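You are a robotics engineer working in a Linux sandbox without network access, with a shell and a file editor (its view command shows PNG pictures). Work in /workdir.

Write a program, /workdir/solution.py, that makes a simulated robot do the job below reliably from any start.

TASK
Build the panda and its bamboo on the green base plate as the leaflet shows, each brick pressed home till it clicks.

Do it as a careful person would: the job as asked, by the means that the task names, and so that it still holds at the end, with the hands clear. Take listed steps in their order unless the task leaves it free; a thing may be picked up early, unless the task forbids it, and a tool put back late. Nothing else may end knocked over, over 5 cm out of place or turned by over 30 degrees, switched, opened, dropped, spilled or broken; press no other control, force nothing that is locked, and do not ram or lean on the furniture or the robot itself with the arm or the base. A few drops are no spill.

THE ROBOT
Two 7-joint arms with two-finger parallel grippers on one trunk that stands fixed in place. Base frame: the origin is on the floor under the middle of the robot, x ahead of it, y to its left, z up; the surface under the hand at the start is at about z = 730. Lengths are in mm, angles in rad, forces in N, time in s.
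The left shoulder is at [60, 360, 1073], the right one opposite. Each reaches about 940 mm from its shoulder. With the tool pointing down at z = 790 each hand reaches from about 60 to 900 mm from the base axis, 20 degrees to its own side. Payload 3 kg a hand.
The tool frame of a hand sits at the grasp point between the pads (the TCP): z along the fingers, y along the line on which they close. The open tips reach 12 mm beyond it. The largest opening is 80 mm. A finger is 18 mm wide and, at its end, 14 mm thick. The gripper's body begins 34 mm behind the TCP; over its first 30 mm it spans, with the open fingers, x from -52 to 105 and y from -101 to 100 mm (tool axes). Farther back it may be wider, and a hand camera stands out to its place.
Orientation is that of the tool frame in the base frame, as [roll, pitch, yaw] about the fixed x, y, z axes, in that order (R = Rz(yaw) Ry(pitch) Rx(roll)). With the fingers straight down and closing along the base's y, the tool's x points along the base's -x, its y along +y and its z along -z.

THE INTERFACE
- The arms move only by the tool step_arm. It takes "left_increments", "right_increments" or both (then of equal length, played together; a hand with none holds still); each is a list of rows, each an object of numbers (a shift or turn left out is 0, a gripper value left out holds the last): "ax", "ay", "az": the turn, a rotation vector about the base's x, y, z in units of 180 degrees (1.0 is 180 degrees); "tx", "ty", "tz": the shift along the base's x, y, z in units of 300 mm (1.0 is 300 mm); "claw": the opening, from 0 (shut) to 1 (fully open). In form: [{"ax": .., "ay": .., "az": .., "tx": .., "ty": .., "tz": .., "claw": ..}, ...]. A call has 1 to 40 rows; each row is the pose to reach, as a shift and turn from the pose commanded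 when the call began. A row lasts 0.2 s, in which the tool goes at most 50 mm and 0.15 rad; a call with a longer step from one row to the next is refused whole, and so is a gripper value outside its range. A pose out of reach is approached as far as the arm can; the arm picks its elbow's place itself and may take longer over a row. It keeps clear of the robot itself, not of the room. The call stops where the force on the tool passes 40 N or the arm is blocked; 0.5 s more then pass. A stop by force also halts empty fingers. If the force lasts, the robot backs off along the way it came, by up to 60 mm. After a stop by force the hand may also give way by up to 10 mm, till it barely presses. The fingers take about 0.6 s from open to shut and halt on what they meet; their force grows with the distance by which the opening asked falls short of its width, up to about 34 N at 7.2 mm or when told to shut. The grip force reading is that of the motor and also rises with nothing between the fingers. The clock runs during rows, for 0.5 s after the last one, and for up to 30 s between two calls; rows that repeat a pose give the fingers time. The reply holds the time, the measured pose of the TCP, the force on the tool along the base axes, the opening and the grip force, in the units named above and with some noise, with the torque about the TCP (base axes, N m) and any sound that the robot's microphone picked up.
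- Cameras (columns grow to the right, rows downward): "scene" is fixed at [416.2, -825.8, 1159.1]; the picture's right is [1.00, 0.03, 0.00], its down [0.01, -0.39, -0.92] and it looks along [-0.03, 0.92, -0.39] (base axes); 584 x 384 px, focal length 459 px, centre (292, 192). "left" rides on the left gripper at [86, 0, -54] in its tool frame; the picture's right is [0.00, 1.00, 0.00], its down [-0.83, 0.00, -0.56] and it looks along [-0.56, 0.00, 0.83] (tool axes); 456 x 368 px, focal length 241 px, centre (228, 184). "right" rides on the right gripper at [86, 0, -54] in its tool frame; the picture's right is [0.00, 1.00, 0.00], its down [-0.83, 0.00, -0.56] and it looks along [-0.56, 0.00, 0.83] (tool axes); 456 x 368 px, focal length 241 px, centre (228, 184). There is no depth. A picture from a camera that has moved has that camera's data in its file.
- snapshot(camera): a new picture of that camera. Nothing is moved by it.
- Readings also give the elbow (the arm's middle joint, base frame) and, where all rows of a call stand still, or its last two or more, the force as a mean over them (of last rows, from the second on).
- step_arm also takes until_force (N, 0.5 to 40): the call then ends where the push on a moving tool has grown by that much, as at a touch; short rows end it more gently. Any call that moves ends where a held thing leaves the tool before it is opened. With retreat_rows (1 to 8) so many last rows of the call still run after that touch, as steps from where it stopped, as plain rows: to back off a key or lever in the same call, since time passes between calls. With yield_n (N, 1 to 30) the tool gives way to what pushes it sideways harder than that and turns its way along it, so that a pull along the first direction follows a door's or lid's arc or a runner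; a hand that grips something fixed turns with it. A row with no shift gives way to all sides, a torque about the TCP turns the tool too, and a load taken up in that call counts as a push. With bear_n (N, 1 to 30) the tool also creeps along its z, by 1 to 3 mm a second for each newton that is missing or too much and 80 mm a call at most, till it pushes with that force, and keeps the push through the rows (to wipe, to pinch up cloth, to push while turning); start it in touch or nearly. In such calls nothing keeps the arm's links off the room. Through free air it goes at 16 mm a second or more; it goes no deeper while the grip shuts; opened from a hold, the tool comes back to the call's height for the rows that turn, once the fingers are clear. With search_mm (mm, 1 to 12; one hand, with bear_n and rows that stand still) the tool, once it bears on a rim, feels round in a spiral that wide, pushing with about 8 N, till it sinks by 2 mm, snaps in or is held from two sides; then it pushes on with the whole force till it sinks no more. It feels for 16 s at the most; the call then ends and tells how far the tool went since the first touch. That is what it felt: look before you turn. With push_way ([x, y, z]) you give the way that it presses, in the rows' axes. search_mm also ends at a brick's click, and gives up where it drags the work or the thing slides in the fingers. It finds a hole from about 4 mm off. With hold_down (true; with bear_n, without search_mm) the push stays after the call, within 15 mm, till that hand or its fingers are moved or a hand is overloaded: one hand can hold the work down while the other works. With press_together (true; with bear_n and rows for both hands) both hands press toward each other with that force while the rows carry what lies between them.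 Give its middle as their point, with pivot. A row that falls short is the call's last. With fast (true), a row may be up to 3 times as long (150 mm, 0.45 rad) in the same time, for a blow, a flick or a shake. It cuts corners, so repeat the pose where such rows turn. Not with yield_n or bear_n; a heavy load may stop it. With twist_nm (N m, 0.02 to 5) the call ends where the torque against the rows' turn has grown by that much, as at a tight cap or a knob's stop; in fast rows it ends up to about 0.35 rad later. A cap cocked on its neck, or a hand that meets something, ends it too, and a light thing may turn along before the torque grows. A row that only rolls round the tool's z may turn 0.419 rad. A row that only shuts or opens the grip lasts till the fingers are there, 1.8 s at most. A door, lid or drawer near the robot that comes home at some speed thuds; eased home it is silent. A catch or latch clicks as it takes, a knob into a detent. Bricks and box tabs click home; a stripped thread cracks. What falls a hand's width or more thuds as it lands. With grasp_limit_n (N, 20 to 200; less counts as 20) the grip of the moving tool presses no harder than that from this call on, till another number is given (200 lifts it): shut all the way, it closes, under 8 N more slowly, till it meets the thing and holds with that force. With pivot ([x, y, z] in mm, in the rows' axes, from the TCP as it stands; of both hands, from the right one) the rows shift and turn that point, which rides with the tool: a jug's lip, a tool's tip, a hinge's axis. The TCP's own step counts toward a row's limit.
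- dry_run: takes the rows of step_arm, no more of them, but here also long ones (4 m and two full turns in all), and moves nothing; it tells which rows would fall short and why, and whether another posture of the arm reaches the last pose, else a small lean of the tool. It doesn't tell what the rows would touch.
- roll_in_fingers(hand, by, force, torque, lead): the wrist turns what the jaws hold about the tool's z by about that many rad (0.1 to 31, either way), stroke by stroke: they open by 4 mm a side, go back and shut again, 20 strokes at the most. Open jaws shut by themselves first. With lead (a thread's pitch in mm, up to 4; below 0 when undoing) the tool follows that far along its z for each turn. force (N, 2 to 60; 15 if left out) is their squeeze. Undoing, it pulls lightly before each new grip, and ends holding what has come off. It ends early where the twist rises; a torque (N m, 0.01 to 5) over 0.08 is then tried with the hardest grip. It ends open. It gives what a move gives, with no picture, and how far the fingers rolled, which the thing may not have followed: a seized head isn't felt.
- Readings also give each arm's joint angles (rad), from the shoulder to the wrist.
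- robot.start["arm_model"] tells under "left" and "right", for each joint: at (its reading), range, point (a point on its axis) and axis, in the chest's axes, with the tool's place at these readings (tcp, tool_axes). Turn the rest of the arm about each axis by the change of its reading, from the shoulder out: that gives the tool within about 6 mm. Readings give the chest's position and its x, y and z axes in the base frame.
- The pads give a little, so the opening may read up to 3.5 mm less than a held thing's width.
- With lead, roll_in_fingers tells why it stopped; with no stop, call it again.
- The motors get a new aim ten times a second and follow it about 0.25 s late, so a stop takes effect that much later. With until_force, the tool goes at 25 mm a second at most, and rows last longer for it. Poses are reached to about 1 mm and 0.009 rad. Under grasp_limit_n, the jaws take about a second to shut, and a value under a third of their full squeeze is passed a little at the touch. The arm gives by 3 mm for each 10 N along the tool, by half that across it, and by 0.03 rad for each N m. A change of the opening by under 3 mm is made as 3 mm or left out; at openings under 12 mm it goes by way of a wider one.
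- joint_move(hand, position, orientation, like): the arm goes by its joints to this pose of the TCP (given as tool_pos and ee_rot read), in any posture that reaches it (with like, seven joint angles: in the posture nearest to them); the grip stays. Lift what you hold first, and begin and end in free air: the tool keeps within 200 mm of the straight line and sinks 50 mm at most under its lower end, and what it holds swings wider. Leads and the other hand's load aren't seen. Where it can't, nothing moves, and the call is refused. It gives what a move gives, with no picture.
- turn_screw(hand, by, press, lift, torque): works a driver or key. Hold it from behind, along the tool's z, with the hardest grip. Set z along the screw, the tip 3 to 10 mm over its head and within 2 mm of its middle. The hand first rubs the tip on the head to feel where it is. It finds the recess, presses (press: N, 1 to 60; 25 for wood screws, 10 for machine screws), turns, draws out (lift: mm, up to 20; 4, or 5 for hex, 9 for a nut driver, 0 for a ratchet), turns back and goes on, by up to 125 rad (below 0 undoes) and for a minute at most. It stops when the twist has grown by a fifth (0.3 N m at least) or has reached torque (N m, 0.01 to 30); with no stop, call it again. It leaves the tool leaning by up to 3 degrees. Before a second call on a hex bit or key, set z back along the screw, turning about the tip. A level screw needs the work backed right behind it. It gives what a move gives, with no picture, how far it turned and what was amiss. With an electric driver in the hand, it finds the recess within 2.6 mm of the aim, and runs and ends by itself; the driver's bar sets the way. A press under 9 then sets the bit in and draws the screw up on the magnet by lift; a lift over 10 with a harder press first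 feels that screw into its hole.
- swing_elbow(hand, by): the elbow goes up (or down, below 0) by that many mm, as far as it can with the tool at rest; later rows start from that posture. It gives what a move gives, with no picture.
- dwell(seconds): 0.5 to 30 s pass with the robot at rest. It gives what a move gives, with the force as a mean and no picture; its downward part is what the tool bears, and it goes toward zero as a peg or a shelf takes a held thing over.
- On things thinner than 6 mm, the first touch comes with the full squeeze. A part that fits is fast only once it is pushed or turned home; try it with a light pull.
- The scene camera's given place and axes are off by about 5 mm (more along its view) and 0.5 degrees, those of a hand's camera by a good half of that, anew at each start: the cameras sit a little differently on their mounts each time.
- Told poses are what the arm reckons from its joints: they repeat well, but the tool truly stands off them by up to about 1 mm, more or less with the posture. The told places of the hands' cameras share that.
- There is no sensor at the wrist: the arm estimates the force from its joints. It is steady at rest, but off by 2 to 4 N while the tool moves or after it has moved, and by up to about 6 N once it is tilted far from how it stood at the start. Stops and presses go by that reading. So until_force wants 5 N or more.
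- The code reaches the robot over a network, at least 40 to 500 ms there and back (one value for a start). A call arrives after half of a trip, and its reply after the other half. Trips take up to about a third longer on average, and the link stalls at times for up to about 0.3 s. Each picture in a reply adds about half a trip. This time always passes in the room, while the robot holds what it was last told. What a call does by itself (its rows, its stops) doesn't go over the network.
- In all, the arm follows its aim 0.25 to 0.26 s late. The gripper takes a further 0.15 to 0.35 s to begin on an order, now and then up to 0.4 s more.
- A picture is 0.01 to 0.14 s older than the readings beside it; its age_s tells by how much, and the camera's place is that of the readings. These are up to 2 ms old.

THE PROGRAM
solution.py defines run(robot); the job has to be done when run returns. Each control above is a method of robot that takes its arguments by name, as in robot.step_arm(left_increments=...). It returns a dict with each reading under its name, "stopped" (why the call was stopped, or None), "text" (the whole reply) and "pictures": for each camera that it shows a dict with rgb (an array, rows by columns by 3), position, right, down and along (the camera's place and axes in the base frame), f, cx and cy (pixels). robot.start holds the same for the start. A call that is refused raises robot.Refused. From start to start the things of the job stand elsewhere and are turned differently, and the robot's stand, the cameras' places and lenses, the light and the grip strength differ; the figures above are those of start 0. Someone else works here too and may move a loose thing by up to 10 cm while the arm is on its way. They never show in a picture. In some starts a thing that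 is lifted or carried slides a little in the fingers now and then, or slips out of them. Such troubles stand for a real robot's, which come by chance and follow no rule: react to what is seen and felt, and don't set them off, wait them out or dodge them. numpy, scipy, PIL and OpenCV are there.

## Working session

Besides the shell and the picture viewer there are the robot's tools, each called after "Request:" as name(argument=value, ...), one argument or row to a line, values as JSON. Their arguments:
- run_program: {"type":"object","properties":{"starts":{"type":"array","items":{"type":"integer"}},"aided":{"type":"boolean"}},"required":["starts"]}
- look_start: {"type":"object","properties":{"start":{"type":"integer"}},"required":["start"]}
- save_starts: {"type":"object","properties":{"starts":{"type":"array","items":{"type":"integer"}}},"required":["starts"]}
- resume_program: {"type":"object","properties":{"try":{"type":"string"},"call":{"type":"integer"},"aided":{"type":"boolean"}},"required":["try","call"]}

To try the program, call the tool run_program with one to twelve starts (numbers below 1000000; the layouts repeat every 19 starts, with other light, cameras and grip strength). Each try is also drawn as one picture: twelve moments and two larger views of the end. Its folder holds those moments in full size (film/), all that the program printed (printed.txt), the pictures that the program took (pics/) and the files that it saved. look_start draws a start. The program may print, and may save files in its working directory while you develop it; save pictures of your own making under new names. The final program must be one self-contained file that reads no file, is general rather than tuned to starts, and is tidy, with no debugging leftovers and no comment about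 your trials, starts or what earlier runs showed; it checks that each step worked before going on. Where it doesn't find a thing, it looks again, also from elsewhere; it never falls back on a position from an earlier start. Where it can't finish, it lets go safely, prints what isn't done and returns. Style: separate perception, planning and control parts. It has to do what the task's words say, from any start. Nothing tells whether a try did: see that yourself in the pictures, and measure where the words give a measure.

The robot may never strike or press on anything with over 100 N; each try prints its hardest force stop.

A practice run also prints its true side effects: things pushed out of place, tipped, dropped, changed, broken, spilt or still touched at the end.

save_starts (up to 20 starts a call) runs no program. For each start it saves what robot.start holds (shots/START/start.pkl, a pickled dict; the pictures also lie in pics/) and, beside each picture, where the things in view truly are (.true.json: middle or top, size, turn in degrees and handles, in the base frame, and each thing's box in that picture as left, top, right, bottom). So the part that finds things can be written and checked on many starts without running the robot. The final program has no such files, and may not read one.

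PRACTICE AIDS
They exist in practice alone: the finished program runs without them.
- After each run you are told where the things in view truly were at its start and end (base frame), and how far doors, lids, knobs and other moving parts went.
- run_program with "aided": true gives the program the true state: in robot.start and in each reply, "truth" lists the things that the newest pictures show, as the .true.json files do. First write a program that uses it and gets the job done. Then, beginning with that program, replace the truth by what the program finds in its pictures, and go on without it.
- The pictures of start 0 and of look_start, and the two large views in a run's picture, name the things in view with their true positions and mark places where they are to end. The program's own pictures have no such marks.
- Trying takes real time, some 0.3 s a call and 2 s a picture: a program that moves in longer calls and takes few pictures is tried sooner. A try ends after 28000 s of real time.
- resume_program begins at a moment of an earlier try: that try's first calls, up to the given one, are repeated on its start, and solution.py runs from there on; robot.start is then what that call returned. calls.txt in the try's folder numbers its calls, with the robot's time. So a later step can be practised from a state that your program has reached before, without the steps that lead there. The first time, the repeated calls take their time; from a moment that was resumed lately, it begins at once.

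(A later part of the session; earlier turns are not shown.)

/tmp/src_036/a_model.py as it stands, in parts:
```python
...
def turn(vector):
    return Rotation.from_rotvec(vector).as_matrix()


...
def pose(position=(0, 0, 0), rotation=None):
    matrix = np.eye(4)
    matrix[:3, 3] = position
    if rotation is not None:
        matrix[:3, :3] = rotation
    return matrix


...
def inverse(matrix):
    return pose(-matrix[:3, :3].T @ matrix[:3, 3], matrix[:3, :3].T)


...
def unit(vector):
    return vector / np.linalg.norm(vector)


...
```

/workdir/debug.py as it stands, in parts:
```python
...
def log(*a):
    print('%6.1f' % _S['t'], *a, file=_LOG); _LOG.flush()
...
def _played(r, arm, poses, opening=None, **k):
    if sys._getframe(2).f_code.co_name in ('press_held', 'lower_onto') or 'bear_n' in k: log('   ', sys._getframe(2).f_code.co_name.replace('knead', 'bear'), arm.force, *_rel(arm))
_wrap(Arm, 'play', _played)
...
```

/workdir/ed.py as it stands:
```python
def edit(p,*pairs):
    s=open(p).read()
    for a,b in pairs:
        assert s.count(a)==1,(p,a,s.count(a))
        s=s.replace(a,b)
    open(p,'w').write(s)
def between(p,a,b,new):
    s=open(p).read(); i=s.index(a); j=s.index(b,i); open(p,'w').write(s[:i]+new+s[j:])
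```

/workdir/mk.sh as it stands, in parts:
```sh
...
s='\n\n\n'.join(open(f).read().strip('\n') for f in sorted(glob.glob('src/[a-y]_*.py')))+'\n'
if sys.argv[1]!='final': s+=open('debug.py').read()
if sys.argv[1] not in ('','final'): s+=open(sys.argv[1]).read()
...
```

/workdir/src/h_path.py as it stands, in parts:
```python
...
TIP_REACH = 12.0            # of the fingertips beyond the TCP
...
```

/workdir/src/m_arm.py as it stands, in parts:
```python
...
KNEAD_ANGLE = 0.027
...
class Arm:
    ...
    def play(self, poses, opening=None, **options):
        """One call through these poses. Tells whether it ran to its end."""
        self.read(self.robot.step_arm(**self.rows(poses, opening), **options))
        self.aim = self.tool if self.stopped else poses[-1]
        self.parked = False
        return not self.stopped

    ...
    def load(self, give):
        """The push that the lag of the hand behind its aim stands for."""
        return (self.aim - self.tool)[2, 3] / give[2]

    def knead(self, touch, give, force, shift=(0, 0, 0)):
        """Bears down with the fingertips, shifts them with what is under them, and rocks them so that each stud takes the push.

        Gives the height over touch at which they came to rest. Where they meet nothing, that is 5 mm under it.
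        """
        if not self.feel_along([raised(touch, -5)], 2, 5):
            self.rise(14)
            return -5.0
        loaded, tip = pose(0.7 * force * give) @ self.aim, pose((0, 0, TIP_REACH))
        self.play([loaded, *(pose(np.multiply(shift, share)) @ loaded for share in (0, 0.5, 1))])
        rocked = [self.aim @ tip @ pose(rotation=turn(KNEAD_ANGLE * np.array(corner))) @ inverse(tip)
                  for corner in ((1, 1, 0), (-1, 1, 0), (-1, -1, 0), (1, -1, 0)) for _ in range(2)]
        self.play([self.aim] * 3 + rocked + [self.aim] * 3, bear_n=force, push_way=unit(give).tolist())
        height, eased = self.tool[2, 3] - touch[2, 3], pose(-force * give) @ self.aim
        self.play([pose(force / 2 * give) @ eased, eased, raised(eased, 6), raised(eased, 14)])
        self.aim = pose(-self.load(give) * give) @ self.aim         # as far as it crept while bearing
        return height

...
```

```bash
cd /workdir; python3 - <<'E'
import pickle,numpy as np
np.set_printoptions(precision=1,suppress=True)
for r in ('038_start142','038_start132','038_start141','037_start122'):
    s=pickle.load(open(f'runs/{r}/state14.pkl','rb'))
    print(r,s['plate'][:3,3],[(a['side'],round(np.linalg.norm(a['shoulder'][:2]-s['plate'][:2,3]))) for a in s['arms']])
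E
cat src/i_grips.py
```

```text
038_start142 [403.2 -64.3 736.7] [('right', 453), ('left', 546)]
038_start132 [414.4  87.1 736.1] [('right', 570), ('left', 447)]
038_start141 [ 433.  -211.5  736.9] [('right', 401), ('left', 683)]
037_start122 [ 433.4 -208.7  735.8] [('right', 403), ('left', 680)]
# ======================================================================================
# Planning: grips
# ======================================================================================

PICK_GAP = 5.5              # between each open finger and the brick to be picked
RELEASE_GAP = 4.0
HANDY_PLACE = np.array([470.0, 0.0])
CHANGE_OF_ARM = 0.3         # costs are in units of about 8 s

# tool: the hand's pose in the brick's frame; width: of the brick between the fingers.
Grip = namedtuple("Grip", "tool width cost")
# A brick is taken with the hand at pick, its fingers open this far. It goes to its seat with the hand at place,
# or else is put down so that the direction up (in its own frame) points up.
Move = namedtuple("Move", "arm brick pick width opening place up", defaults=[None, UP])


def tip_height(kind):
    """Of the fingertips over a held brick's underside: clear of the studs round a brick, low on a thin plate."""
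    return 1.4 if kind.height < BRICK_HEIGHT else max(7.5, kind.height - 20)


def make_grip(kind, quarter, lean=0.0, offset=0.0, roll=0.0, skew=0.0):
    """A grip with the camera on one of the brick's four sides, or None where the brick is too wide that way."""
    length, width = 2 * half_size(kind)[::-1 if quarter % 2 else 1]
    if width + 2 * PICK_GAP > FULL_OPENING or abs(offset) > length / 2 - 3.5:
        return None
    yaw = quarter * np.pi / 2
    rotation = hand_rotation(yaw + skew, lean, roll)
    pad_depth = (kind.height - tip_height(kind)) / 2
    height = tip_height(kind) + pad_depth * np.cos(lean) + FINGER_WIDTH / 2 * abs(np.sin(lean))
    pad = np.array([offset * np.cos(yaw), offset * np.sin(yaw), height])
    cost = 3 * abs(lean) + 6 * abs(roll) + 4 * abs(skew) + abs(offset) / 10 + width / 100
    return Grip(pose(pad - rotation[:, 2] * (TIP_REACH - pad_depth), rotation), width, cost)


def seat_grips(scene, seat):
    """The grips with which a brick can be pressed onto its seat. The camera should see much of the build."""
    room, target = Room(scene), scene.plate @ seat_pose(seat)
    leans = (0,) if is_thin(seat.kind) else (0, -12, -16, 15)
    grips = []
    for quarter, lean, offset in product(range(4), np.radians(leans), (0, 4.5, -4.5)):
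        grip = make_grip(seat.kind, quarter, lean, offset)
        if grip and room.admits(target @ grip.tool, grip.width, grip.width + 2 * RELEASE_GAP):
            camera_side = (seat_pose(seat) @ grip.tool)[:2, 0]
            grips.append(grip._replace(cost=grip.cost + max(0, camera_side @ seat_pose(seat)[:2, 3]) / 200))
    return grips


def turned_alike(kind):
    """The turns after which a brick of this kind looks the same."""
    return [flat_pose(0, 0, 0, yaw) for yaw in np.arange(0, 2 * np.pi - 0.1, symmetry(kind))]


@lru_cache(maxsize=None)
def seat_poses(seat):
    return [seat_pose(seat) @ alike for alike in turned_alike(seat.kind)]


def seat_ways(scene, seat, arm):
    """The seat's poses on the plate in which this hand could seat the brick as it holds it, the best first."""
    room, width, options = Room(scene), round(arm.opening + 0.8), []
    for local in seat_poses(seat):
        tool = scene.plate @ local @ inverse(arm.held)
        if strain(arm, tool) < np.inf and room.admits(raised(tool, 2), width, width + 2 * RELEASE_GAP):
            camera_side = (inverse(scene.plate) @ tool)[:2, 0]
            options.append((strain(arm, tool) + travel_cost(arm, arm.tool, tool) + max(0, camera_side @ local[:2, 3]) / 200, local))
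    return [local for _, local in sorted(options, key=lambda option: option[0])]


def pressing_ways(scene, seat, arm):
    """Lists of poses in which the shut fingers rest on a seated brick, one spot after the other; the best list first.

    Leaning fingers touch with one edge, so they take each row of studs in turn.
    """
    room, options = Room(scene), []
    top = raised(scene.plate @ seat_pose(seat), seat.kind.height + STUD_HEIGHT)
    end = (seat.kind.length - 2) * PITCH / 4       # a push farther out would lever the other end up
    for yaw, lean in product(np.arange(4) * np.pi / 2, np.radians((0, -12, -21, 15))):
        rotation = hand_rotation(yaw, lean)
        edge = rotation @ (-np.sign(lean) * FINGER_WIDTH / 2, 0, TIP_REACH)
        tools = [top @ pose((along + row * np.cos(yaw), row * np.sin(yaw), 0) - edge, rotation)
                 for along in ((0, end, -end) if end > 0 else (0,)) for row in ((7, -7) if lean else (0,))]
        free = [tool for tool in tools if strain(arm, tool) < np.inf and room.admits(raised(tool, 2), 0, 0)]
        if free:
            cost = 2 * (1 - len(free) / len(tools)) + 2 * abs(lean) + strain(arm, free[0]) + travel_cost(arm, arm.tool, free[0])
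            options.append((cost, free))
    return [tools for _, tools in sorted(options, key=lambda option: option[0])]


def slant_of(scene, seat, touch):
    """The sideways shift of aim for each N of a push on the panda's body, so that the push doesn't lever a joint open.

    It makes the push point at the panda's foot and a little behind it; that way the base plate tips before a joint gives.
    """
    if seat not in PANDA_BODY[1:]:
        return np.zeros(3)
    return (apply(scene.plate @ seat_pose(PANDA_BODY[0]), (0, 12, 0)) - touch[:3, 3]) * (1, 1, 0) / 650


def best_front(scene, arms):
    """The plate has two long sides. Gives its pose with that one as the front which leaves the hands more at ease."""
    def cost(plate):
        trial, total = copy(scene), 0.0
        trial.plate, trial.loose = plate, []
        for index, seat in enumerate(LEAFLET):
            trial.seats = LEAFLET[:index]
            grips = seat_grips(trial, seat)
            costs = [min([8.0] + [grip.cost + strain(arm, plate @ seat_pose(seat) @ grip.tool) for grip in grips]) for arm in arms]
            total += 5 * min(costs) + min(max(costs), 2)
        return total
    return min((scene.plate @ alike for alike in turned_alike(BASE_PLATE)), key=cost)


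def same_posture(first, second):
    step = difference(first, second)
    return np.linalg.norm(step[:3]) < 60 and np.linalg.norm(step[3:]) < 0.19


def unlike(options, alike):
    """The options that aren't like any before them."""
    earlier = []
    for option in options:
        if not any(alike(option, other) for other in earlier):
            earlier.append(option)
            yield option


def same_move(first, second):
    return (first.arm is second.arm and same_posture(first.pick, second.pick)
            and (first.place is None or same_posture(first.place, second.place)))


def travel_cost(arm, first, last):
    return efforts(np.array([unwound(arm, first), unwound(arm, last)]))[0] / 40


def direct_moves(scene, seat, brick, arms):
    """Ways to take a brick so that the same hand can seat it, the best first."""
    if is_aslant(brick.pose):
        return
    options = []
    target = scene.plate @ seat_pose(seat)
    for grip, arm, alike in product(seat_grips(scene, seat), arms, turned_alike(seat.kind)):
        pick, place = brick.pose @ alike @ grip.tool, target @ grip.tool
        cost = grip.cost + strain(arm, pick) + strain(arm, place)
        if cost < np.inf:
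            cost += travel_cost(arm, arm.tool, pick) + travel_cost(arm, pick, place) + CHANGE_OF_ARM * arm.parked
            options.append((cost, Move(arm, brick, pick, grip.width, grip.width + 2 * PICK_GAP, place)))
    room = Room(scene, without=brick)
    for _, move in sorted(options, key=lambda option: option[0]):
        if room.admits(move.pick, move.width, move.opening):
            yield move


def loose_moves(scene, brick, arms, daring=False):
    """Ways to take a brick at all, the best first: also leaning, off its middle or askew.

    Daring ones go where a thing beside the mat could be in the way; the less far, the better.
    """
    (box, standing), options = as_standing(brick), []
    thin = is_thin(box)
    upright = flat_pose(*standing[:3, 3], yaw_of(standing))
    tilt = difference(standing, upright)
    frames = [(1 - share, nudged(upright, share * tilt)) for share in ((1, 0.6, 0.2) if is_aslant(standing) else (1,))]
    leans = np.radians((0, 12, -12, 24) if thin else (0, 12, -12, -21, 24, 34))
    offsets = (0, 12, -12, 24, -24) if box.length > 2 else (0, 6, -6) if box.width > 1 else (0, 4.5, -4.5)
    twists = np.radians([(0, 0), (10, 0), (-10, 0), (0, 20), (0, -20), (0, 32), (0, -32)])
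    for quarter, lean, offset, (roll, skew) in product(range(4), leans, offsets, twists):
        grip = make_grip(box, quarter, lean, offset, roll, skew)
        if grip is None:
            continue
        opening = grip.width + 2 * PICK_GAP + round(FINGER_WIDTH * abs(np.sin(skew)) + 12 * abs(np.sin(roll)))
        for (misfit, frame), arm in product(frames, arms):
            pick = frame @ grip.tool
            cost = grip.cost + 0.5 * misfit + strain(arm, pick) + 0.5 * abs(pick[:3, 1] @ brick.pose[:3, 2])
            if cost < np.inf and opening <= FULL_OPENING:
                cost += travel_cost(arm, arm.tool, pick) + CHANGE_OF_ARM * arm.parked
                options.append((cost, Move(arm, brick, pick, grip.width, opening, up=upper_face(brick.pose))))
    room, wary, queue = Room(scene, brick, daring), Room(scene, brick), []
    for order, (cost, move) in enumerate(sorted(options, key=lambda option: option[0])):
        while queue and queue[0][0] <= cost:
            yield heappop(queue)[2]
        lift = max(0, 0.9 - room.headroom(apply(move.pick, finger_points(move.width, move.opening)), 0.8))
        move = move._replace(pick=raised(move.pick, lift))
        tips = apply(inverse(standing) @ move.pick, [(0, side * move.width / 2, TIP_REACH) for side in (1, -1)])
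        bite = box.height - tips[:, 2].max()
        if bite > (2.0 if thin else 5.0) and room.admits(move.pick, move.width, move.opening):
            risk = daring and sum(max(0, -wary.headroom(apply(move.pick, part), 0)) / 12
                                  for part in (HAND_BODY, finger_points(move.width, move.opening)))
            heappush(queue, (cost + risk + max(0, (5 if thin else 10) - bite) * 0.5, order, move))
    while queue:
        yield heappop(queue)[2]


def upper_face(placed):
    """The direction, in a brick's own frame, of that face which looks up the most."""
    axis = np.abs(placed[2, :3]).argmax()
    return np.eye(3)[axis] * np.sign(placed[2, axis])


def rolls_needed(kind, up):
    """How many quarter turns right a brick with this direction up. To roll it off a long side, the fingers span its length."""
    axis = np.abs(up).argmax()
    if axis == 2:
        return 0 if up[2] > 0 else 2
    return 2 if axis == 1 and make_grip(kind, 1) is None else 1


def rolling_moves(scene, brick, arms):
    """Ways to take a tumbled brick with the hand leaning far, so that it can be put down on a better face."""
    box, standing = as_standing(brick)
    if is_aslant(standing) and tilt_of(standing) > 0.15:
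        return
    options, now = [], rolls_needed(brick.kind, brick.pose[2, :3])
    for quarter, lean, arm in product(range(4), np.radians((52, 47, 41)), arms):
        way = turn((0, 0, quarter * np.pi / 2))[:, 0]
        up = standing[:3, :3] @ way @ brick.pose[:3, :3]
        length = abs(way[:2] @ half_size(box)) * 2
        grip = make_grip(box, quarter, lean, max(0, length / 2 - 11))
        if grip and rolls_needed(brick.kind, up) < now:
            pick = standing @ grip.tool
            cost = strain(arm, pick) - 3 * lean + length / 50 + travel_cost(arm, arm.tool, pick) + CHANGE_OF_ARM * arm.parked
            if is_thin(brick.kind):
                up = unit(up + 0.7 * UP)        # a plate doesn't stay on its edge: it has to fall the right way
            if cost < np.inf:
                options.append((cost, Move(arm, brick, pick, grip.width, grip.width + 2 * PICK_GAP, up=up)))
    room, body = Room(scene, without=brick), Room(scene)
    for _, move in sorted(options, key=lambda option: option[0]):
        lift = max(0, 0.9 - room.headroom(apply(move.pick, finger_points(move.width, move.opening)), 0.8))
        move = move._replace(pick=raised(move.pick, lift))
        if lift < 3 and room.admits(move.pick, move.width, move.opening) and body.headroom(apply(move.pick, HAND_BODY), 0) > 0:
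            yield move


def laying(kind, held, width, up):
    """The hand's pose, over a spot at the origin, for letting go of a held brick with this direction up.

    Where the hand can't lean that far, the brick is let go a little aslant or from above; then the second result is false.
    """
    swing, options = swing_between(POINTING_DOWN @ held[:3, :3] @ up, UP), []
    brick, fingers = apply(held, brick_surface(kind)), finger_points(width, width + 2 * RELEASE_GAP)
    for slant in np.arange(0, min(0.39, np.linalg.norm(swing)) + 1e-6, 0.03):
        rotation = turn(swing * (1 - slant / max(np.linalg.norm(swing), 1e-9))) @ POINTING_DOWN
        lowest = (brick @ rotation[2]).min()
        fall = max(0, lowest - (HAND_BODY @ rotation[2]).min() + 5, lowest - (fingers @ rotation[2]).min() - 1)
        middle = rotation @ middle_of(kind, held)
        options.append((slant + fall / 25, pose((-middle[0], -middle[1], fall - lowest), rotation)))
    cost, tool = min(options, key=lambda option: option[0])
    return tool, cost < 0.1


def free_spots(scene, kind, near):
    """Places on the mat with room for a brick and the fingers round it: near this place, and handy for both arms."""
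    table, room = scene.table, Room(scene)
    size = np.linalg.norm(full_size(kind)[:2]) / 2
    places = table.places[::6, ::6].reshape(-1, 2)
    places = places[(table.within_mat(places) > size + 20) & (np.linalg.norm(places - near[:2], axis=1) > 25)]
    costs = np.linalg.norm(places - HANDY_PLACE, axis=1) + 0.6 * np.linalg.norm(places - near[:2], axis=1)
    points = np.c_[places, np.full(len(places), scene.level)][costs.argsort()]
    gaps = sum(room.floor(points, size + spare) < scene.level + 1 for spare in (18, 32))
    return [*points[gaps == 2][:40], *points[gaps == 1][:20]]


def easy_move_later(scene, brick, arms):
    """A plain way to take the brick when its kind's last turn comes and the build has grown, or None."""
    later = copy(scene)
    later.seats = LEAFLET[:max(index for index, seat in enumerate(LEAFLET) if seat.kind == brick.kind)]
    move = next(loose_moves(later, brick, arms), None)
    is_plain = move and move.opening <= move.width + 2 * PICK_GAP and move.pick[2, 2] < -0.97 and strain(move.arm, move.pick) < 1
    return move if is_plain else None


def soon_shut_in(scene, arms):
    """The loose bricks near the panda that its growing height would put out of easy reach."""
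    panda, wanted = scene.plate @ seat_pose(max(LEAFLET, key=lambda seat: seat.kind.length)), LEAFLET[len(scene.seats)].kind
    return [brick for brick in scene.loose if not (brick.spare or brick.shifted or brick.kind == wanted)
            and np.linalg.norm((brick.pose - panda)[:2, 3]) < 170 and not easy_move_later(scene, brick, arms)]


def put_downs(scene, arm, over_spot, arms):
    """Poses in which a hand can put its brick down: first those from which the next move with it will be easy."""
    room, seat, fallback = Room(scene), LEAFLET[len(scene.seats)], []
    width, here = round(arm.opening), yaw_of(arm.tool) - yaw_of(over_spot)
    for spot in free_spots(scene, arm.kind, arm.tool[:3, 3]):
        options = []
        for change in (0, 0.5, -0.5, 1.0, -1.0, 1.6, -1.6, 2.3, -2.3):
            tool = flat_pose(*spot, here + change) @ over_spot
            if strain(arm, tool) < 1 and room.admits(raised(tool, 2), width, width + 2 * RELEASE_GAP):
                fallback.append(tool)
                laid = LooseBrick([Sighting(arm.kind, tool @ arm.held, 1.0)])
                if rolls_needed(arm.kind, laid.pose[2, :3]):
                    after = next(rolling_moves(scene, laid, arms), None)
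                else:
                    laid.pose = flat_pose(*spot, yaw_of(laid.pose))
                    after = (next(direct_moves(scene, seat, laid, arms), None) if arm.kind == seat.kind
                             else easy_move_later(scene, laid, arms))
                if after:
                    options.append((strain(arm, tool) + strain(after.arm, after.pick) + abs(change) / 4, tool))
                    if options[-1][0] < 0.5:
                        break
        if options:
            yield min(options, key=lambda option: option[0])[1]
    yield from fallback


def in_the_way(scene, seat):
    """The loose bricks that lie so close beside the base plate that they may keep the fingers from a seat on it."""
    local, span = inverse(scene.plate @ seat_pose(seat)), half_size(seat.kind) + FINGER_THICKNESS + RELEASE_GAP + 8
    return [brick for brick in scene.loose if seat.layer == 0
            and (np.abs(apply(local @ brick.pose, brick_surface(brick.kind))[:, :2]) < span).all(1).any()]


def neighbour_side(scene, seat):
    """The way from the bricks that stand flush with the seat, in the base frame, and how high they rise over it."""
    block, away, rise = seat_block(seat), np.zeros(3), 0.0
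    for other in map(seat_block, scene.seats):
        apart = np.array([block.x - other.x, block.y - other.y])
        gaps = np.abs(apart) - np.array([block.columns + other.columns, block.rows + other.rows]) * PITCH / 2
        if other.z + other.height > block.z + 1 and gaps.max() < 1:
            away[:2] += np.sign(apart) * (gaps > -1)
            rise = max(rise, other.z + other.height + STUD_HEIGHT - block.z)
    return scene.plate[:3, :3] @ np.clip(away, -1, 1), rise


def studs_under(seat):
    """How many studs go into the brick on this seat."""
    block = seat_block(seat)
    studs = edge_model(build_blocks(LEAFLET[:LEAFLET.index(seat)])).studs - (block.x, block.y, block.z)
    return int((np.abs(studs) < (block.columns * PITCH / 2, block.rows * PITCH / 2, 1)).all(1).sum())


def squared_in_fingers(kind, held):
    """A brick's pose in the tool frame once the pads have centred it and turned its sides to them."""
    across = held[:3, np.abs(held[1, :3]).argmax()]
    swing = swing_between(across, (0, np.sign(across[1]), 0))
    return pose(middle_of(kind, held) * (1, 0, 1), turn(swing) @ held[:3, :3]) @ pose((0, 0, -kind.height / 2))
```

```bash
cd /workdir; cp -r src /tmp/src_038; python3 - <<'E'
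from ed import *
edit('src/m_arm.py',('''        loaded, tip = pose(0.7 * force * give) @ self.aim, pose((0, 0, TIP_REACH))
        self.play([loaded, *(pose(np.multiply(shift, share)) @ loaded for share in (0, 0.5, 1))])
        rocked = [self.aim @ tip @ pose(rotation=turn(KNEAD_ANGLE * np.array(corner))) @ inverse(tip)
                  for corner in ((1, 1, 0), (-1, 1, 0), (-1, -1, 0), (1, -1, 0)) for _ in range(2)]
        self.play([self.aim] * 3 + rocked + [self.aim] * 3, bear_n=force, push_way=unit(give).tolist())
''','''        loading, tip = [pose(share * force * give) @ self.aim for share in (0.25, 0.45, 0.6, 0.7)], pose((0, 0, TIP_REACH))
        if self.play([*loading, *(pose(np.multiply(shift, share)) @ loading[-1] for share in (0.5, 1))]):
            rocked = [self.aim @ tip @ pose(rotation=turn(KNEAD_ANGLE * np.array(corner))) @ inverse(tip)
                      for corner in ((1, 1, 0), (-1, 1, 0), (-1, -1, 0), (1, -1, 0)) for _ in range(2)]
            self.play([self.aim] * 3 + rocked + [self.aim] * 3, bear_n=force, push_way=unit(give).tolist())
'''))
edit('debug.py',("""in ('press_held', 'lower_onto') or 'bear_n' in k: log(""","""in ('press_held', 'lower_onto') or 'bear_n' in k or (sys._getframe(2).f_code.co_name == 'knead' and len(poses) == 6): log("""),
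("""co_name.replace('knead', 'bear'), arm.force""","""co_name.replace('knead', 'bear' if 'bear_n' in k else 'ramp'), arm.force"""))
E
./lg 038_start136 13 13 200 | head -120
```

```text
 809.2 == seat 13 white 2x6 cpu 91 21:14:30 call 518
 813.5 move right white 2x6 direct [688.8 -383.5 755.3] w 32.0 lean 0 up [0 0 1]
 816.4 #88 identify white 2x6 -> [689.3 -383.2 735.8] [0.5 0.2 0 -0.5 -0.4 3.9]
 820.2 feel 7 free
 824.4 #89 held 0.67 [0 0.2 0.1 1.7 -0.1 -7.5]
 824.4 #89 build 0.65 [-1.4 -0.2 -0.2 -0.4 2.2 -0.9]
 827.8 SETBACK INJECTED drop over the seat
 836.9 #90 build 0.47 [0.1 -0.5 -0.1 -0.5 -1 0.5]
 836.9 strays white 2x6 [90, 91] near [485.9 -101.4 735.9] 230 [502 -80.3 825.8] [448 -22 742.9] [580 -80 741.9]
 850.8 strays white 2x6 [92, 93, 94] near [502 -80.3 825.8] 80 [509.5 -95 829.9] [428.7 -74.5 804.4]
 850.8 stray fit white 2x6 [509.5 -95 829.9] ('0.67', array([476 , -98.7, 852.1]), 'z', array([-1.2, -2.7, -9.6]))
 850.8 stray fit white 2x6 [428.7 -74.5 804.4] ('0.41', array([412 , -85.1, 802.4]), 'z', array([8.2, -4.5, -3.7]))
 850.8 EXAMINE True False
 850.8 move right white 2x6 RELOCATE [476.6 -97.1 859.6] w 32.0 lean 17 up [-0 -0 -1]
 878.0 feel 7 free
 879.7 laying [-0 -0 -1] True lean 0 [-0 -0 -10]
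 881.6 HEARD pop, pop
 881.6 text ['heard: pop, pop']
 881.6 STOP stopped in row 6 (right hand): the force on the tool passed its limit at 40 N (the readings are from after the stop); the commanded pose is now the measured one
 881.6 SETBACK the right hand was stopped on its way
 884.2 #95 build 0.44 [-1.3 1.9 0.5 0 -0.1 -6.5]
 884.2 #95 build 0.44 [0.7 2.7 0.5 -0 -0.1 43.6]
 884.2 #95 build 0.44 [1.6 4.9 0.5 -0 -0.1 88.6]
 884.2 #95 build 0.43 [-0.9 -0.9 0.5 0 -0 -55.8]
 884.2 #95 build None None
 884.2 #95 build None None
 884.2 #95 SEARCH [19.1 74.3 0.5 -0 -0.1 -11.4]
 884.2 laying [-0 -0 -1] True lean 0 [-0 -0 -10]
 891.5 feel 5 touch
 901.4 strays white 2x6 [96, 97] near [459.5 -147.2 735.9] 230 [471.3 -153.6 760.9] [531.7 37.5 797.7] [505 -28 865.9]
 916.1 strays white 2x6 [98, 99, 100] near [471.3 -153.6 760.9] 80 [469.3 -151.8 757.6]
 916.1 stray fit white 2x6 [469.3 -151.8 757.6] ('1.21', array([470.1, -151.5, 745.4]), 'z', array([0., -0., 10]))
 916.1 EXAMINE True False
 916.1 move right white 2x6 direct [470.1 -151.5 755.3] w 32.0 lean 0 up [0 0 1]
 930.0 #101 identify white 2x6 -> [469.9 -151.3 735.9] [-0.1 0.1 0.1 -4.4 -2.8 -0.3]
 932.9 feel 7 free
 936.7 #102 held 0.68 [-0.5 0.2 -0.3 1.7 -0.1 2.1]
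 936.7 #102 build 0.49 [1 -0 -0.1 -0.7 0.3 4 ]
 938.6 feel 7 free rel [-0.7 0.2 8.7] [0.8 -3.3 -3.6]
 942.2 feel 27.0 touch rel [-1.1 -0.3 2.7] [4.8 8.9 -2.5]
 943.8 feel 35 free rel [-0.6 0.5 2.3] [-6.2 25.9 -3.5]
 944.6 feel 35 free rel [-0.9 0.2 2.9] [14.8 -1.3 -3.6]
 945.4 feel 35 free rel [-0.8 0.5 2.2] [14.8 29.9 0.5]
 946.4 feel 35 free rel [-0.8 -0.3 2.5] [-8.2 -0.1 -5.6]
 947.4 press_held [2 -0.6 7.8] rel [-0.9 0.2 3.3] [-11.2 -22.3 1.3]
 947.4 SETBACK INJECTED loss at the seat
 958.4 #103 build None None
 958.4 #103 build None None
 958.4 #103 build None None
 958.4 #103 build None None
 958.4 #103 build None None
 958.4 #103 build None None
 958.4 #103 build None None
 958.4 #103 SEARCH None
 958.4 #104 build None None
 958.4 #104 build None None
 958.4 #104 build None None
 958.4 #104 build None None
 958.4 #104 build None None
 958.4 #104 build None None
 958.4 #104 build None None
 958.4 #104 SEARCH None
 958.4 strays white 2x6 [103, 104] near [506.6 -28.8 735.9] 230 [518.1 8.9 810.2] [456.4 -131.3 759.9] [425.5 61.2 760.6] [598 17 739.9]
 976.4 strays white 2x6 [105, 106, 107] near [518.1 8.9 810.2] 80 [501.6 7.6 819 ] [581.6 -22.8 763.8] [514 -70 859.9]
 976.4 stray fit white 2x6 [501.6 7.6 819 ] ('0.49', array([512.9, -1.9, 825.6]), 'z', array([8.9, -2.2, -4 ]))
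 976.4 stray fit white 2x6 [581.6 -22.8 763.8] None
 976.4 EXAMINE False False
1009.8 strays white 2x6 [108, 109, 110] near [456.4 -131.3 759.9] 80 [452.4 -132.2 758.2]
1009.8 stray fit white 2x6 [452.4 -132.2 758.2] ('1.21', array([453.1, -132.3, 745.4]), 'z', array([0., 0., 10]))
1009.8 EXAMINE True False
1009.8 move right white 2x6 RELOCATE [452.7 -133.2 755.2] w 32.0 lean 10 up [0 0 1]
1020.6 #111 identify white 2x6 -> [454.2 -132.2 736.2] [1.1 0.1 0.4 1.9 -4.1 1.7]
1023.6 feel 7 free
1025.3 laying [0 0 1] True lean 0 [0 0 10]
1031.4 feel 5 touch
1033.4 move right white 2x6 direct [477.5 -148.2 755.4] w 32.0 lean 0 up [0 0 1]
1034.9 #112 identify white 2x6 -> [477.5 -150.1 735.6] [-0 -1.9 -0.3 0.4 -0.7 -3 ]
1037.8 feel 7 free
1041.9 #113 held 0.71 [-0.5 0.2 3.6 0.2 0.2 0.5]
1041.9 #113 build 0.49 [-0.2 -0 0.3 -0.6 0.3 -1.4]
1043.7 feel 7 free rel [0.4 0.2 8.6] [5.6 1.4 -0.6]
1044.5 lower_onto [0.8 -0.3 1.2] rel [0.2 0.2 8.5] [-4.4 -3.8 -0.6]
1047.6 feel 27.0 touch rel [0.4 -0.6 5.7] [-3.4 6.4 2.4]
1049.2 feel 35 free rel [0.5 -0.1 5.8] [1.6 -8.8 0.4]
1050.0 feel 35 free rel [0.7 -0.1 5.1] [-15.4 26.4 1.5]
1050.8 feel 35 free rel [0.6 0.1 5.4] [-23.4 -12.8 1.4]
1051.6 feel 35 free rel [0.4 0.4 4.8] [0.6 24.4 3.5]
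1052.6 press_held [-1.6 -0.8 6.3] rel [0.4 0.7 5.1] [0.6 6.4 1.4]
1052.6 #114 held 0.51 [-0.1 0 -1 -2.6 0 1.5]
1054.0 #115 build 0.52 [-0.1 0.2 0.4 -0.1 0.3 0.9]
1054.0 #115 HANGS False
1055.2 #116 held 0.52 [-0.1 0 0 -3.4 -0 -0.9]
1055.2 #116 build 0.49 [-0 0.5 0.3 0 0.1 1.3]
1055.2 #116 LEAN [-3.7 -6.4]
1055.2 laying [0 0 1] True lean 0 [0 0 10]
1060.9 feel 5 touch
1066.2 #117 build None None
1067.8 #118 build None None
1067.8 #118 build None None
1067.8 #118 build None None
1067.8 #118 build None None
1067.8 #118 build None None
1067.8 #118 build None None
1067.8 #118 SEARCH None
1071.5 #119 build 0.42 [0.9 -0.1 -0.3 -0.6 -0.4 0.8]
1071.5 #119 build None None
1071.5 #119 build None None
1071.5 #119 build None None
1071.5 #119 build 0.43 [1.6 1.5 -0.4 -0.6 -0.5 50.7]
1071.5 #119 build None None
1071.5 #119 SEARCH [0.9 -0.1 -0.4 -0.6 -0.5 0.7]
1075.7 #120 build None None
1077.3 #121 build 0.43 [-0.4 0 -0.9 -1.6 -0.7 -0.7]
1077.3 #121 build 0.43 [-0.4 -3 -0.9 -1.6 -0.7 -50.7]
1077.3 #121 build None None
1077.3 #121 build 0.43 [0.2 1.3 -0.9 -1.5 -0.6 49.1]
1077.3 #121 build None None
1077.3 #121 build None None
1077.3 #121 SEARCH [-0.4 0 -0.9 -1.6 -0.7 -0.7]
1077.3 SETBACK the panda couldn't be made out
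```

```bash
cd /workdir; cat x_fault.py; ./lg 038_start143 13 13 200 | head -130
```

```text
# experiment: cocked thin plates, and bricks left on their seats without being counted
import random
_rng = random.Random(); PAD_GIVE = 10
_fingers0 = Arm.set_fingers
def _fingers1(arm, opening):
    before = arm.opening
    _fingers0(arm, opening)
    if opening == 0 and sys._getframe(1).f_code.co_name == 'pick' and is_thin(sys._getframe(1).f_locals['brick'].kind) and sys._getframe(1).f_locals['move'].place is not None:
        for _ in range(16):
            if arm.opening < 30.45: break
            _fingers0(arm, before); _fingers0(arm, 0)
        log('COCKED', arm.opening)
    if opening == 0 and sys._getframe(1).f_code.co_name == 'leave_seated' and arm.opening > 5: log('CLUNG', arm.opening)
Arm.set_fingers = _fingers1
_engaged0 = Builder.is_engaged
def _engaged1(b, arm, home):
    if sys._getframe(1).f_code.co_name == 'seat_held' and not is_thin(arm.kind) and _rng.random() < (0.2 if 9 <= len(b.scene.seats) <= 15 else 0.03):
        b.mislaid = arm.kind, home[:3, 3]; arm.kind = arm.held = None
        raise Setback('INJECTED loss at the seat')
    r = _engaged0(b, arm, home)
    if sys._getframe(1).f_code.co_name == 'advance': log('INPLACE', r)
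    return r
Builder.is_engaged = _engaged1
_lower0 = Builder.lower_onto
def _lower1(b, arm, home, away):
    if _rng.random() < 0.05:
        w = arm.opening; arm.play([arm.aim] * 3, w + 5); arm.play([arm.aim], 0); arm.kind = arm.held = None
        raise Setback('INJECTED drop over the seat')
    return _lower0(b, arm, home, away)
Builder.lower_onto = _lower1
_S['patience'] = 500
 578.5 == seat 13 white 2x6 cpu 61 21:08:41 call 372
 583.3 move right white 2x6 RELOCATE [725.5 -465.1 758.1] w 32.0 lean 21 up [0 0 1]
 586.5 #55 identify white 2x6 -> [723.1 -490 735.7] [0.2 0.9 -0.4 0.1 0.5 -1.2]
 589.7 feel 7 free
 591.5 laying [0 0 1] True lean 21 [-0 0 10]
 598.5 feel 5 touch
 600.7 move right white 2x6 direct [476.1 15 757 ] w 32.0 lean 12 up [0 0 1]
 602.4 #56 identify white 2x6 -> [479.9 12.1 735.9] [2.8 -2.1 0 -0.2 -0.3 15 ]
 605.3 feel 7 free
 608.9 #57 held 0.64 [-0.3 0.3 0.2 1.2 -0.1 1.1]
 608.9 #57 build 0.72 [-3 -0.4 -0 -2.2 0 2.3]
 612.1 SETBACK INJECTED drop over the seat
 621.1 #58 build 0.50 [0.3 -0.3 -1 0.8 -0.2 -0.5]
 621.1 strays white 2x6 [58, 59] near [442.2 -102.5 735.9] 230 [443.4 -86.5 842.7] [528.1 -70.2 756.5] [338.1 -55.2 777.9] [406 -16 742.9] [340 -242.9 762.6]
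 634.6 strays white 2x6 [60, 61, 62] near [443.4 -86.5 842.7] 80 [439.3 -113.3 844.6]
 634.6 stray fit white 2x6 [439.3 -113.3 844.6] ('0.70', array([448.5, -104.2, 856.9]), 'z', array([-0.2, 7 , -7.2]))
 634.6 EXAMINE True False
 634.6 move right white 2x6 RELOCATE [448.6 -108.2 865.9] w 32.0 lean 44 up [-0 -0 -1]
 653.0 feel 7 touch
 653.0 SETBACK a finger met something on its way down
 662.7 #63 build 0.52 [0.1 0.6 -0.1 -0.3 -0.5 -0.7]
 662.7 strays white 2x6 [63, 64] near [448 -108.1 735.9] 230 [435.5 -81.5 835.9] [521.7 -66.8 764.5] [394 -10 741.4] [314.8 -39.7 760.2] [344.2 -244.8 764.2]
 676.2 strays white 2x6 [65, 66, 67] near [435.5 -81.5 835.9] 80 [443.2 -100.5 851 ]
 676.2 stray fit white 2x6 [443.2 -100.5 851 ] ('0.99', array([443.7, -101.2, 851.9]), 'z', array([0.1, -0.1, 10 ]))
 676.2 EXAMINE True False
 676.2 move right white 2x6 RELOCATE [443.8 -101.3 861.8] w 32.0 lean 1 up [0 0 1]
 692.8 feel 7 free
 693.9 #68 held 0.63 [-0 0.5 -0.5 4.7 -0.2 -5.1]
 695.1 #69 build 0.62 [-0.1 -0.5 0.4 -1.3 0.4 -1.2]
 695.1 #69 HANGS False
 695.1 INPLACE False
 695.1 laying [0 0 1] True lean 0 [-0 -0 10]
 702.8 feel 5 touch
 704.8 move right white 2x6 direct [460.3 14.1 755.4] w 32.0 lean 0 up [0 0 1]
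 706.2 #70 identify white 2x6 -> [460.2 14.3 735.9] [-0.1 0.3 0 0.1 -0 2.7]
 709.0 feel 7 free
 713.1 #71 held 0.69 [-0.3 0.4 0.3 0.2 -0.1 -1 ]
 713.1 #71 build 0.69 [-0.2 -0.9 -0.1 -0.8 0.3 1.8]
 715.0 feel 7 free rel [-0.2 -0 9 ] [-1.8 -0.6 3.9]
 718.1 feel 27.0 touch rel [-0.7 -0 2.6] [-4.8 -5.8 5.9]
 719.4 feel 35 free rel [-0.2 0.2 2.2] [-8.8 19.4 3.9]
 720.2 feel 35 free rel [0 0.1 1.4] [14.2 -8.8 1.9]
 721.1 feel 35 free rel [-0.1 0.3 1 ] [21.2 25.3 1.9]
 722.0 press_held [-0.9 -0.4 5 ] rel [-0.1 0.5 1.1] [19.2 25.3 -0.1]
 722.0 SETBACK INJECTED loss at the seat
 732.8 #72 build 0.49 [0.1 0.3 0 -1.2 0.3 4 ]
 732.8 strays white 2x6 [72, 73] near [442 -101.2 735.9] 230 [432.1 -87.5 840.4] [316.3 -49.7 760.5] [520.2 -70.2 763.1] [341.4 -241.4 763.1]
 746.2 strays white 2x6 [74, 75, 76] near [432.1 -87.5 840.4] 80 [432 -97.1 849.4]
 746.2 stray fit white 2x6 [432 -97.1 849.4] ('0.77', array([425.5, -102.4, 849.1]), 'z', array([0.2, 0.1, 10 ]))
 746.2 EXAMINE True False
 746.2 move right white 2x6 RELOCATE [425.7 -102.3 859 ] w 32.0 lean 1 up [0 0 1]
 764.9 feel 7 free
 766.4 laying [0 0 1] True lean 0 [-0 0 10]
 770.7 STOP stopped in row 17 (right hand): the force on the tool passed its limit at 40 N (the readings are from after the stop); the commanded pose is now the measured one
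 770.7 SETBACK the right hand was stopped on its way
 773.5 #77 build None None
 773.5 #77 build None None
 773.5 #77 build None None
 773.5 #77 build None None
 773.5 #77 build None None
 773.5 #77 build None None
 773.5 #77 SEARCH None
 776.8 #78 build None None
 776.8 #78 build None None
 776.8 #78 build None None
 776.8 #78 build None None
 776.8 #78 build None None
 776.8 #78 build None None
 776.8 #78 SEARCH None
 781.5 #79 build None None
 781.5 #79 build None None
 781.5 #79 build None None
 781.5 #79 build None None
 781.5 #79 build None None
 781.5 #79 build None None
 781.5 #79 SEARCH None
 785.6 #80 build None None
 785.6 #80 build None None
 785.6 #80 build None None
 785.6 #80 build None None
 785.6 #80 build None None
 785.6 #80 build None None
 785.6 #80 SEARCH None
 792.0 #81 build None None
 792.0 #81 build None None
 792.0 #81 build None None
 792.0 #81 build None None
 792.0 #81 build None None
 792.0 #81 build None None
 792.0 #81 SEARCH None
 796.2 #82 build None None
 796.2 #82 build None None
 796.2 #82 build None None
 796.2 #82 build None None
 796.2 #82 build None None
 796.2 #82 build None None
 796.2 #82 SEARCH None
 796.2 SETBACK the base plate isn't to be found
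 800.7 #83 build None None
 800.7 #83 build None None
 800.7 #83 build None None
 800.7 #83 build None None
 800.7 #83 build None None
 800.7 #83 build None None
 800.7 #83 SEARCH None
 804.0 #84 build None None
 804.0 #84 build None None
 804.0 #84 build None None
 804.0 #84 build None None
 804.0 #84 build None None
 804.0 #84 build None None
 804.0 #84 SEARCH None
 808.4 #85 build None None
 808.4 #85 build None None
 808.4 #85 build None None
 808.4 #85 build None None
 808.4 #85 build None None
 808.4 #85 build None None
 808.4 #85 SEARCH None
 811.7 #86 build 0.43 [1.2 6 0.1 -0 -0 5.2]
 811.7 #86 build None None
 811.7 #86 build 0.44 [-4.5 4.6 0.1 -0 -0.1 51 ]
 811.7 #86 build None None
 811.7 #86 build None None
 811.7 #86 build None None
 811.7 #86 SEARCH [65.6 78.9 0.1 0 -0.1 -1349 ]
 811.7 laying [0 0 1] True lean 0 [-0 0 10]
 816.1 STOP stopped in row 8 (right hand): the force on the tool passed its limit at 49 N (the readings are from after the stop); the commanded pose is now the measured one
 816.1 SETBACK the right hand was stopped on its way
 818.4 #87 build None None
```

```bash
cd /workdir; ./st 038_start140; ./lg 038_start140 11 12 200 | grep -v "build None" | head -90; ls runs/038_start140 runs/038_start140/film
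```

```text
038_start140
 0 W2x2 R p(-0.2 -0.4 3.8) HANGF p(-1.9 0.2 4.3) HANGF p(0.4 -0.1 3.3) HANGF p(0 0.4 3.7) HANGF p(-0.2 -0.5 3.8) HANGF p(-2 -0.2 3.9) !CTED loss at the seat EXT R-reloc HANGF down R CLICK p(0.1 -0.2 -0) 145s
 5 W2x2p L met11.2 down L slid(-0.1 -1.6 -0) p(-0.2 0.2 -0.2) CLICK k[5]0.1 64s
11 W1x2 L THUD !CTED drop over the seat EXT R-reloc down R CLICK p(-0.2 -0.2 0) 117s
12 W1x2 EXF EXT EXF EXT EXF EXT EXF EXT EXF EXT
 701.5 == seat 11 white 1x2 cpu 102 21:11:59 call 470
 701.5 move left white 1x2 direct [521.3 446.8 749.2] w 32.0 lean 0 up [0 0 1]
 708.6 #92 identify white 1x2 -> [523.1 442.4 729.9] [1.1 0.1 0.1 0.1 -0 -9.4]
 711.5 feel 7 free
 719.2 #93 held 0.62 [0.2 0.1 -0.3 -0.2 0 0.1]
 719.2 #93 build 0.64 [-1.2 0.2 0.6 0.2 1.9 3.6]
 721.1 HEARD thud
 722.3 SETBACK INJECTED drop over the seat
 736.4 #94 build 0.57 [0.9 -0.6 -0.2 -0.6 -0.5 -5.9]
 736.4 strays white 1x2 [94, 95] near [526.7 -143.9 735.8] 230 [526.2 -161.6 755.5]
 750.5 strays white 1x2 [96, 97, 98] near [526.2 -161.6 755.5] 80 [521.5 -162.6 754.2] [476.8 -130 856.2]
 750.5 stray fit white 1x2 [521.5 -162.6 754.2] ('0.84', array([526.1, -157.8, 747.2]), 'z', array([-0.1, 8.7, 4.9]))
 750.5 stray fit white 1x2 [476.8 -130 856.2] ('0.21', array([495.3, -135.2, 844.6]), 'z', array([6.6, 2.5, 7.1]))
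 750.5 EXAMINE True False
 750.5 move right white 1x2 RELOCATE [413.1 -22.7 755.5] w 16.0 lean 0 up [0 0 1]
 772.6 #99 identify white 1x2 -> [412.9 -21.8 735.8] [-0.2 0.9 -0.2 0.1 -0.1 -28.5]
 775.6 feel 7 free
 777.2 laying [0 0 1] True lean 0 [-0 -0 10]
 781.0 feel 5 touch
 783.0 move right white 1x2 direct [442.2 2.3 757.2] w 32.0 lean 15 up [0 0 1]
 798.7 #100 identify white 1x2 -> [441.2 -4.4 735.8] [0.4 -0.7 -0 0 0 0.1]
 801.5 feel 7 free
 809.8 #101 held 0.72 [0.1 0.1 -1 0.1 0 0.7]
 809.8 #101 build 0.69 [-0.4 -0 -0.2 -1.2 -1.3 -0.1]
 811.9 feel 7 free rel [0.2 -0.4 8.6] [1.9 -1.8 -1.1]
 815.2 feel 16.0 touch rel [-0.2 -0.2 0 ] [1.9 -1.8 -1.1]
 818.6 == seat 12 white 1x2 cpu 137 21:15:27 call 525
 840.0 #102 build 0.62 [0.5 -0.4 -0.1 -0.4 -0.6 -0.9]
 840.0 strays white 1x2 [102, 103] near [542.9 -65.6 735.8] 230
 854.1 strays white 1x2 [104, 105, 106] near [543.5 -66 765.8] 80
 854.1 stray fit white 1x2 [582.8 -138.4 758.1] ('0.31', array([583.7, -137.6, 763 ]), 'z', array([-2 , 4.7, 8.6]))
 854.1 stray fit white 1x2 [502.8 -137.7 758.1] ('0.34', array([499.9, -145.1, 759.5]), 'z', array([-3.1, -0.3, 9.5]))
 854.1 stray fit white 1x2 [583.1 -106.4 758.1] ('0.27', array([585.6, -129.8, 761.7]), 'z', array([-0.1, -0.7, 10 ]))
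 854.1 stray fit white 1x2 [551.1 -106.1 758.1] ('0.35', array([557.9, -118.8, 776.8]), 'z', array([0.9, 1.2, 9.9]))
 854.1 stray fit white 1x2 [503.1 -105.7 758.1] ('0.17', array([497.2, -91.6, 753 ]), 'z', array([-2.5, 3.5, 9 ]))
 854.1 stray fit white 1x2 [583.4 -74.4 758.1] None
 854.1 stray fit white 1x2 [503.4 -73.7 758.1] ('0.29', array([480.3, -58.8, 751.4]), 'z', array([1 , -3.3, 9.4]))
 854.1 stray fit white 1x2 [583.7 -42.4 758.1] None
 854.1 stray fit white 1x2 [551.7 -42.1 758.1] ('0.34', array([534.6, -38.3, 759.2]), 'z', array([1.4, -3.3, 9.3]))
 854.1 stray fit white 1x2 [519.7 -41.8 758.1] ('0.43', array([523.2, -35.7, 755 ]), 'z', array([0.6, -4.7, 8.8]))
 854.1 stray fit white 1x2 [584 -10.4 758.1] ('0.31', array([569.6, -1.9, 755.6]), 'z', array([-0.3, -3.8, 9.2]))
 854.1 stray fit white 1x2 [552 -10.1 758.1] ('0.31', array([569.6, -1.9, 755.7]), 'z', array([-0.3, -3.8, 9.2]))
 854.1 stray fit white 1x2 [520 -9.8 758.1] ('0.34', array([520.9, -29.5, 760.3]), 'z', array([1.8, -2.1, 9.6]))
 854.1 stray fit white 1x2 [534.8 -138 777.3] ('0.45', array([551.4, -129 , 785.4]), 'z', array([3.7, 0.2, 9.3]))
 854.1 stray fit white 1x2 [535.6 -58 777.3] ('0.39', array([554.4, -60.2, 778.8]), 'z', array([2.6, 1.3, 9.6]))
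 854.1 stray fit white 1x2 [566.8 -138.3 783.7] ('0.58', array([569.5, -130.3, 783 ]), 'z', array([-1.3, -0.7, 9.9]))
 854.1 stray fit white 1x2 [567.4 -74.3 783.7] ('0.49', array([561.9, -61.9, 778.7]), 'z', array([-0.4, -3.5, 9.4]))
 854.1 stray fit white 1x2 [535.6 -58 834.9] ('0.40', array([523.7, -56 , 834 ]), 'z', array([-3.1, -2.9, 9 ]))
 854.1 stray fit white 1x2 [535.1 -106 854.1] ('0.26', array([553.6, -99.6, 844.8]), 'z', array([-4.8, -1.5, 8.7]))
 854.1 stray fit white 1x2 [535.4 -74 854.1] ('0.28', array([549.8, -72.9, 847.8]), 'z', array([-0.4, 0.5, 10 ]))
 854.1 stray fit white 1x2 [534.8 -138 854.1] ('0.39', array([545.3, -134.8, 852.9]), 'z', array([-3.2, 1.1, 9.4]))
 854.1 EXAMINE False True
 900.5 #109 build 0.65 [-0.5 0.8 -0.6 -0.8 -0.3 2 ]
 900.5 stock 7 of 7 G2x2(624 -325 735 q2.2) B2x2(422 -230 735 q2.2) G2x2(390 -149 735 q2.1) W2x6(699 -402 735 q2.1) O2x2(500 276 735 q2.0) B2x2(426 436 732 q1.9 t6) W1x2(536 -161 735 q1.5)
 900.5 strays white 1x2 [107, 108, 109, 110, 111, 112, 113, 114] near [542.9 -65.6 735.8] 1200 [472.5 -154 851.3] [469 -88 847.8] [525.1 -161.5 758.1] [550 -115 814.8]
 919.2 strays white 1x2 [115, 116, 117] near [472.5 -154 851.3] 80 [525.2 -162.3 756.2]
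 919.2 stray fit white 1x2 [525.2 -162.3 756.2] ('0.84', array([526.1, -158.1, 746.9]), 'z', array([0.1, 8.9, 4.6]))
 919.2 EXAMINE True False
 941.3 #118 build 0.61 [0 -0.4 -0.2 -0.2 -0.2 -1.5]
 941.3 strays white 1x2 [118, 119] near [543 -65.2 735.8] 230
 954.9 strays white 1x2 [120, 121, 122] near [543 -65.6 765.8] 80
 954.9 stray fit white 1x2 [582.4 -138 758.1] ('0.29', array([583.8, -133.4, 767.7]), 'z', array([-4 , 0.2, 9.2]))
 954.9 stray fit white 1x2 [502.4 -137.3 758.1] ('0.30', array([494.5, -147.3, 765.9]), 'z', array([-3.5, 0.1, 9.4]))
 954.9 stray fit white 1x2 [582.7 -106 758.1] ('0.28', array([587.7, -133 , 759.8]), 'z', array([2.3, 3 , 9.3]))
 954.9 stray fit white 1x2 [550.7 -105.7 758.1] None
 954.9 stray fit white 1x2 [502.7 -105.3 758.1] ('0.30', array([506.1, -90.1, 760.2]), 'z', array([-0.7, -3.7, 9.2]))
 954.9 stray fit white 1x2 [583 -74 758.1] None
 954.9 stray fit white 1x2 [503 -73.3 758.1] ('0.28', array([480.1, -60.3, 751.1]), 'z', array([0.9, -3.1, 9.5]))
 954.9 stray fit white 1x2 [583.2 -42 758.1] None
 954.9 stray fit white 1x2 [551.2 -41.7 758.1] ('0.40', array([532.1, -39.1, 761.4]), 'z', array([2 , -3 , 9.3]))
 954.9 stray fit white 1x2 [519.2 -41.4 758.1] ('0.41', array([532.2, -39 , 761.4]), 'z', array([2 , -2.9, 9.4]))
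 954.9 stray fit white 1x2 [583.5 -10 758.1] ('0.32', array([567.8, -2.2, 756.9]), 'z', array([0.5, -3.9, 9.2]))
 954.9 stray fit white 1x2 [551.5 -9.7 758.1] ('0.31', array([568 , -2.3, 757 ]), 'z', array([0.8, -4 , 9.1]))
 954.9 stray fit white 1x2 [519.5 -9.4 758.1] ('0.25', array([513.1, -9.6, 760.3]), 'z', array([-1.6, 4.1, 9 ]))
 954.9 stray fit white 1x2 [534.4 -137.6 777.3] ('0.48', array([551.1, -128.5, 787 ]), 'z', array([3.8, 0.1, 9.2]))
 954.9 stray fit white 1x2 [535.1 -57.6 777.3] ('0.36', array([554 , -60.3, 779.2]), 'z', array([2.9, 1.1, 9.5]))
 954.9 stray fit white 1x2 [566.4 -137.8 783.7] ('0.56', array([569 , -130.8, 782.3]), 'z', array([-1 , -0.6, 9.9]))
 954.9 stray fit white 1x2 [567 -73.8 783.7] ('0.44', array([571.9, -69.3, 779.2]), 'z', array([2.7, -1.8, 9.5]))
 954.9 stray fit white 1x2 [535.1 -57.6 834.9] ('0.44', array([524.2, -54.9, 832.9]), 'z', array([-0.3, -4 , 9.2]))
 954.9 stray fit white 1x2 [534.7 -105.6 854.1] ('0.32', array([551.6, -98.6, 842.1]), 'z', array([-5.1, -0.2, 8.6]))
 954.9 stray fit white 1x2 [535 -73.6 854.1] ('0.26', array([549.8, -73 , 849.6]), 'z', array([-0.2, 0.2, 10 ]))
 954.9 stray fit white 1x2 [534.4 -137.6 854.1] ('0.45', array([534.6, -145.2, 848.7]), 'z', array([0.7, 0.3, 10 ]))
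 954.9 EXAMINE False True
 995.1 #125 build 0.64 [0.3 -0.6 -0.8 -1.6 -0.5 0 ]
 995.1 stock 7 of 7 B2x2(422 -230 735 q2.2) G2x2(623 -326 735 q2.2) G2x2(390 -149 735 q2.1) W2x6(699 -402 736 q2.1) O2x2(500 277 736 q2.0) B2x2(425 436 734 q1.9 t6) W1x2(526 -161 735 q1.5)
 995.1 strays white 1x2 [123, 124, 125, 126, 127, 128, 129, 130] near [543 -65.2 735.8] 1200 [526.2 -162.2 754.2] [472.5 -154 851.3] [468 -88 847.8]
1013.3 strays white 1x2 [131, 132, 133] near [526.2 -162.2 754.2] 80 [521.4 -162.8 754.2] [476.3 -130 856.4]
1013.3 stray fit white 1x2 [521.4 -162.8 754.2] ('0.88', array([526.2, -158.1, 747.2]), 'z', array([-0.1, 8.9, 4.5]))
1013.3 stray fit white 1x2 [476.3 -130 856.4] ('0.44', array([515.2, -135.9, 841.2]), 'z', array([10 , 0 , 0.6]))
1013.3 EXAMINE True False
runs/038_start140:
calls.txt
film
film.png
log.txt
pics
printed.txt
solution.py
state0.pkl
state1.pkl
state10.pkl
state11.pkl
state12.pkl
state2.pkl
state3.pkl
state4.pkl
state5.pkl
state6.pkl
state7.pkl
state8.pkl
state9.pkl
table.pkl
views.pkl

runs/038_start140/film:
00_0s.png
01_38s.png
02_91s.png
03_131s.png
04_202s.png
05_290s.png
06_446s.png
07_613s.png
08_771s.png
09_934s.png
10_1151s.png
11_1330s.png
```

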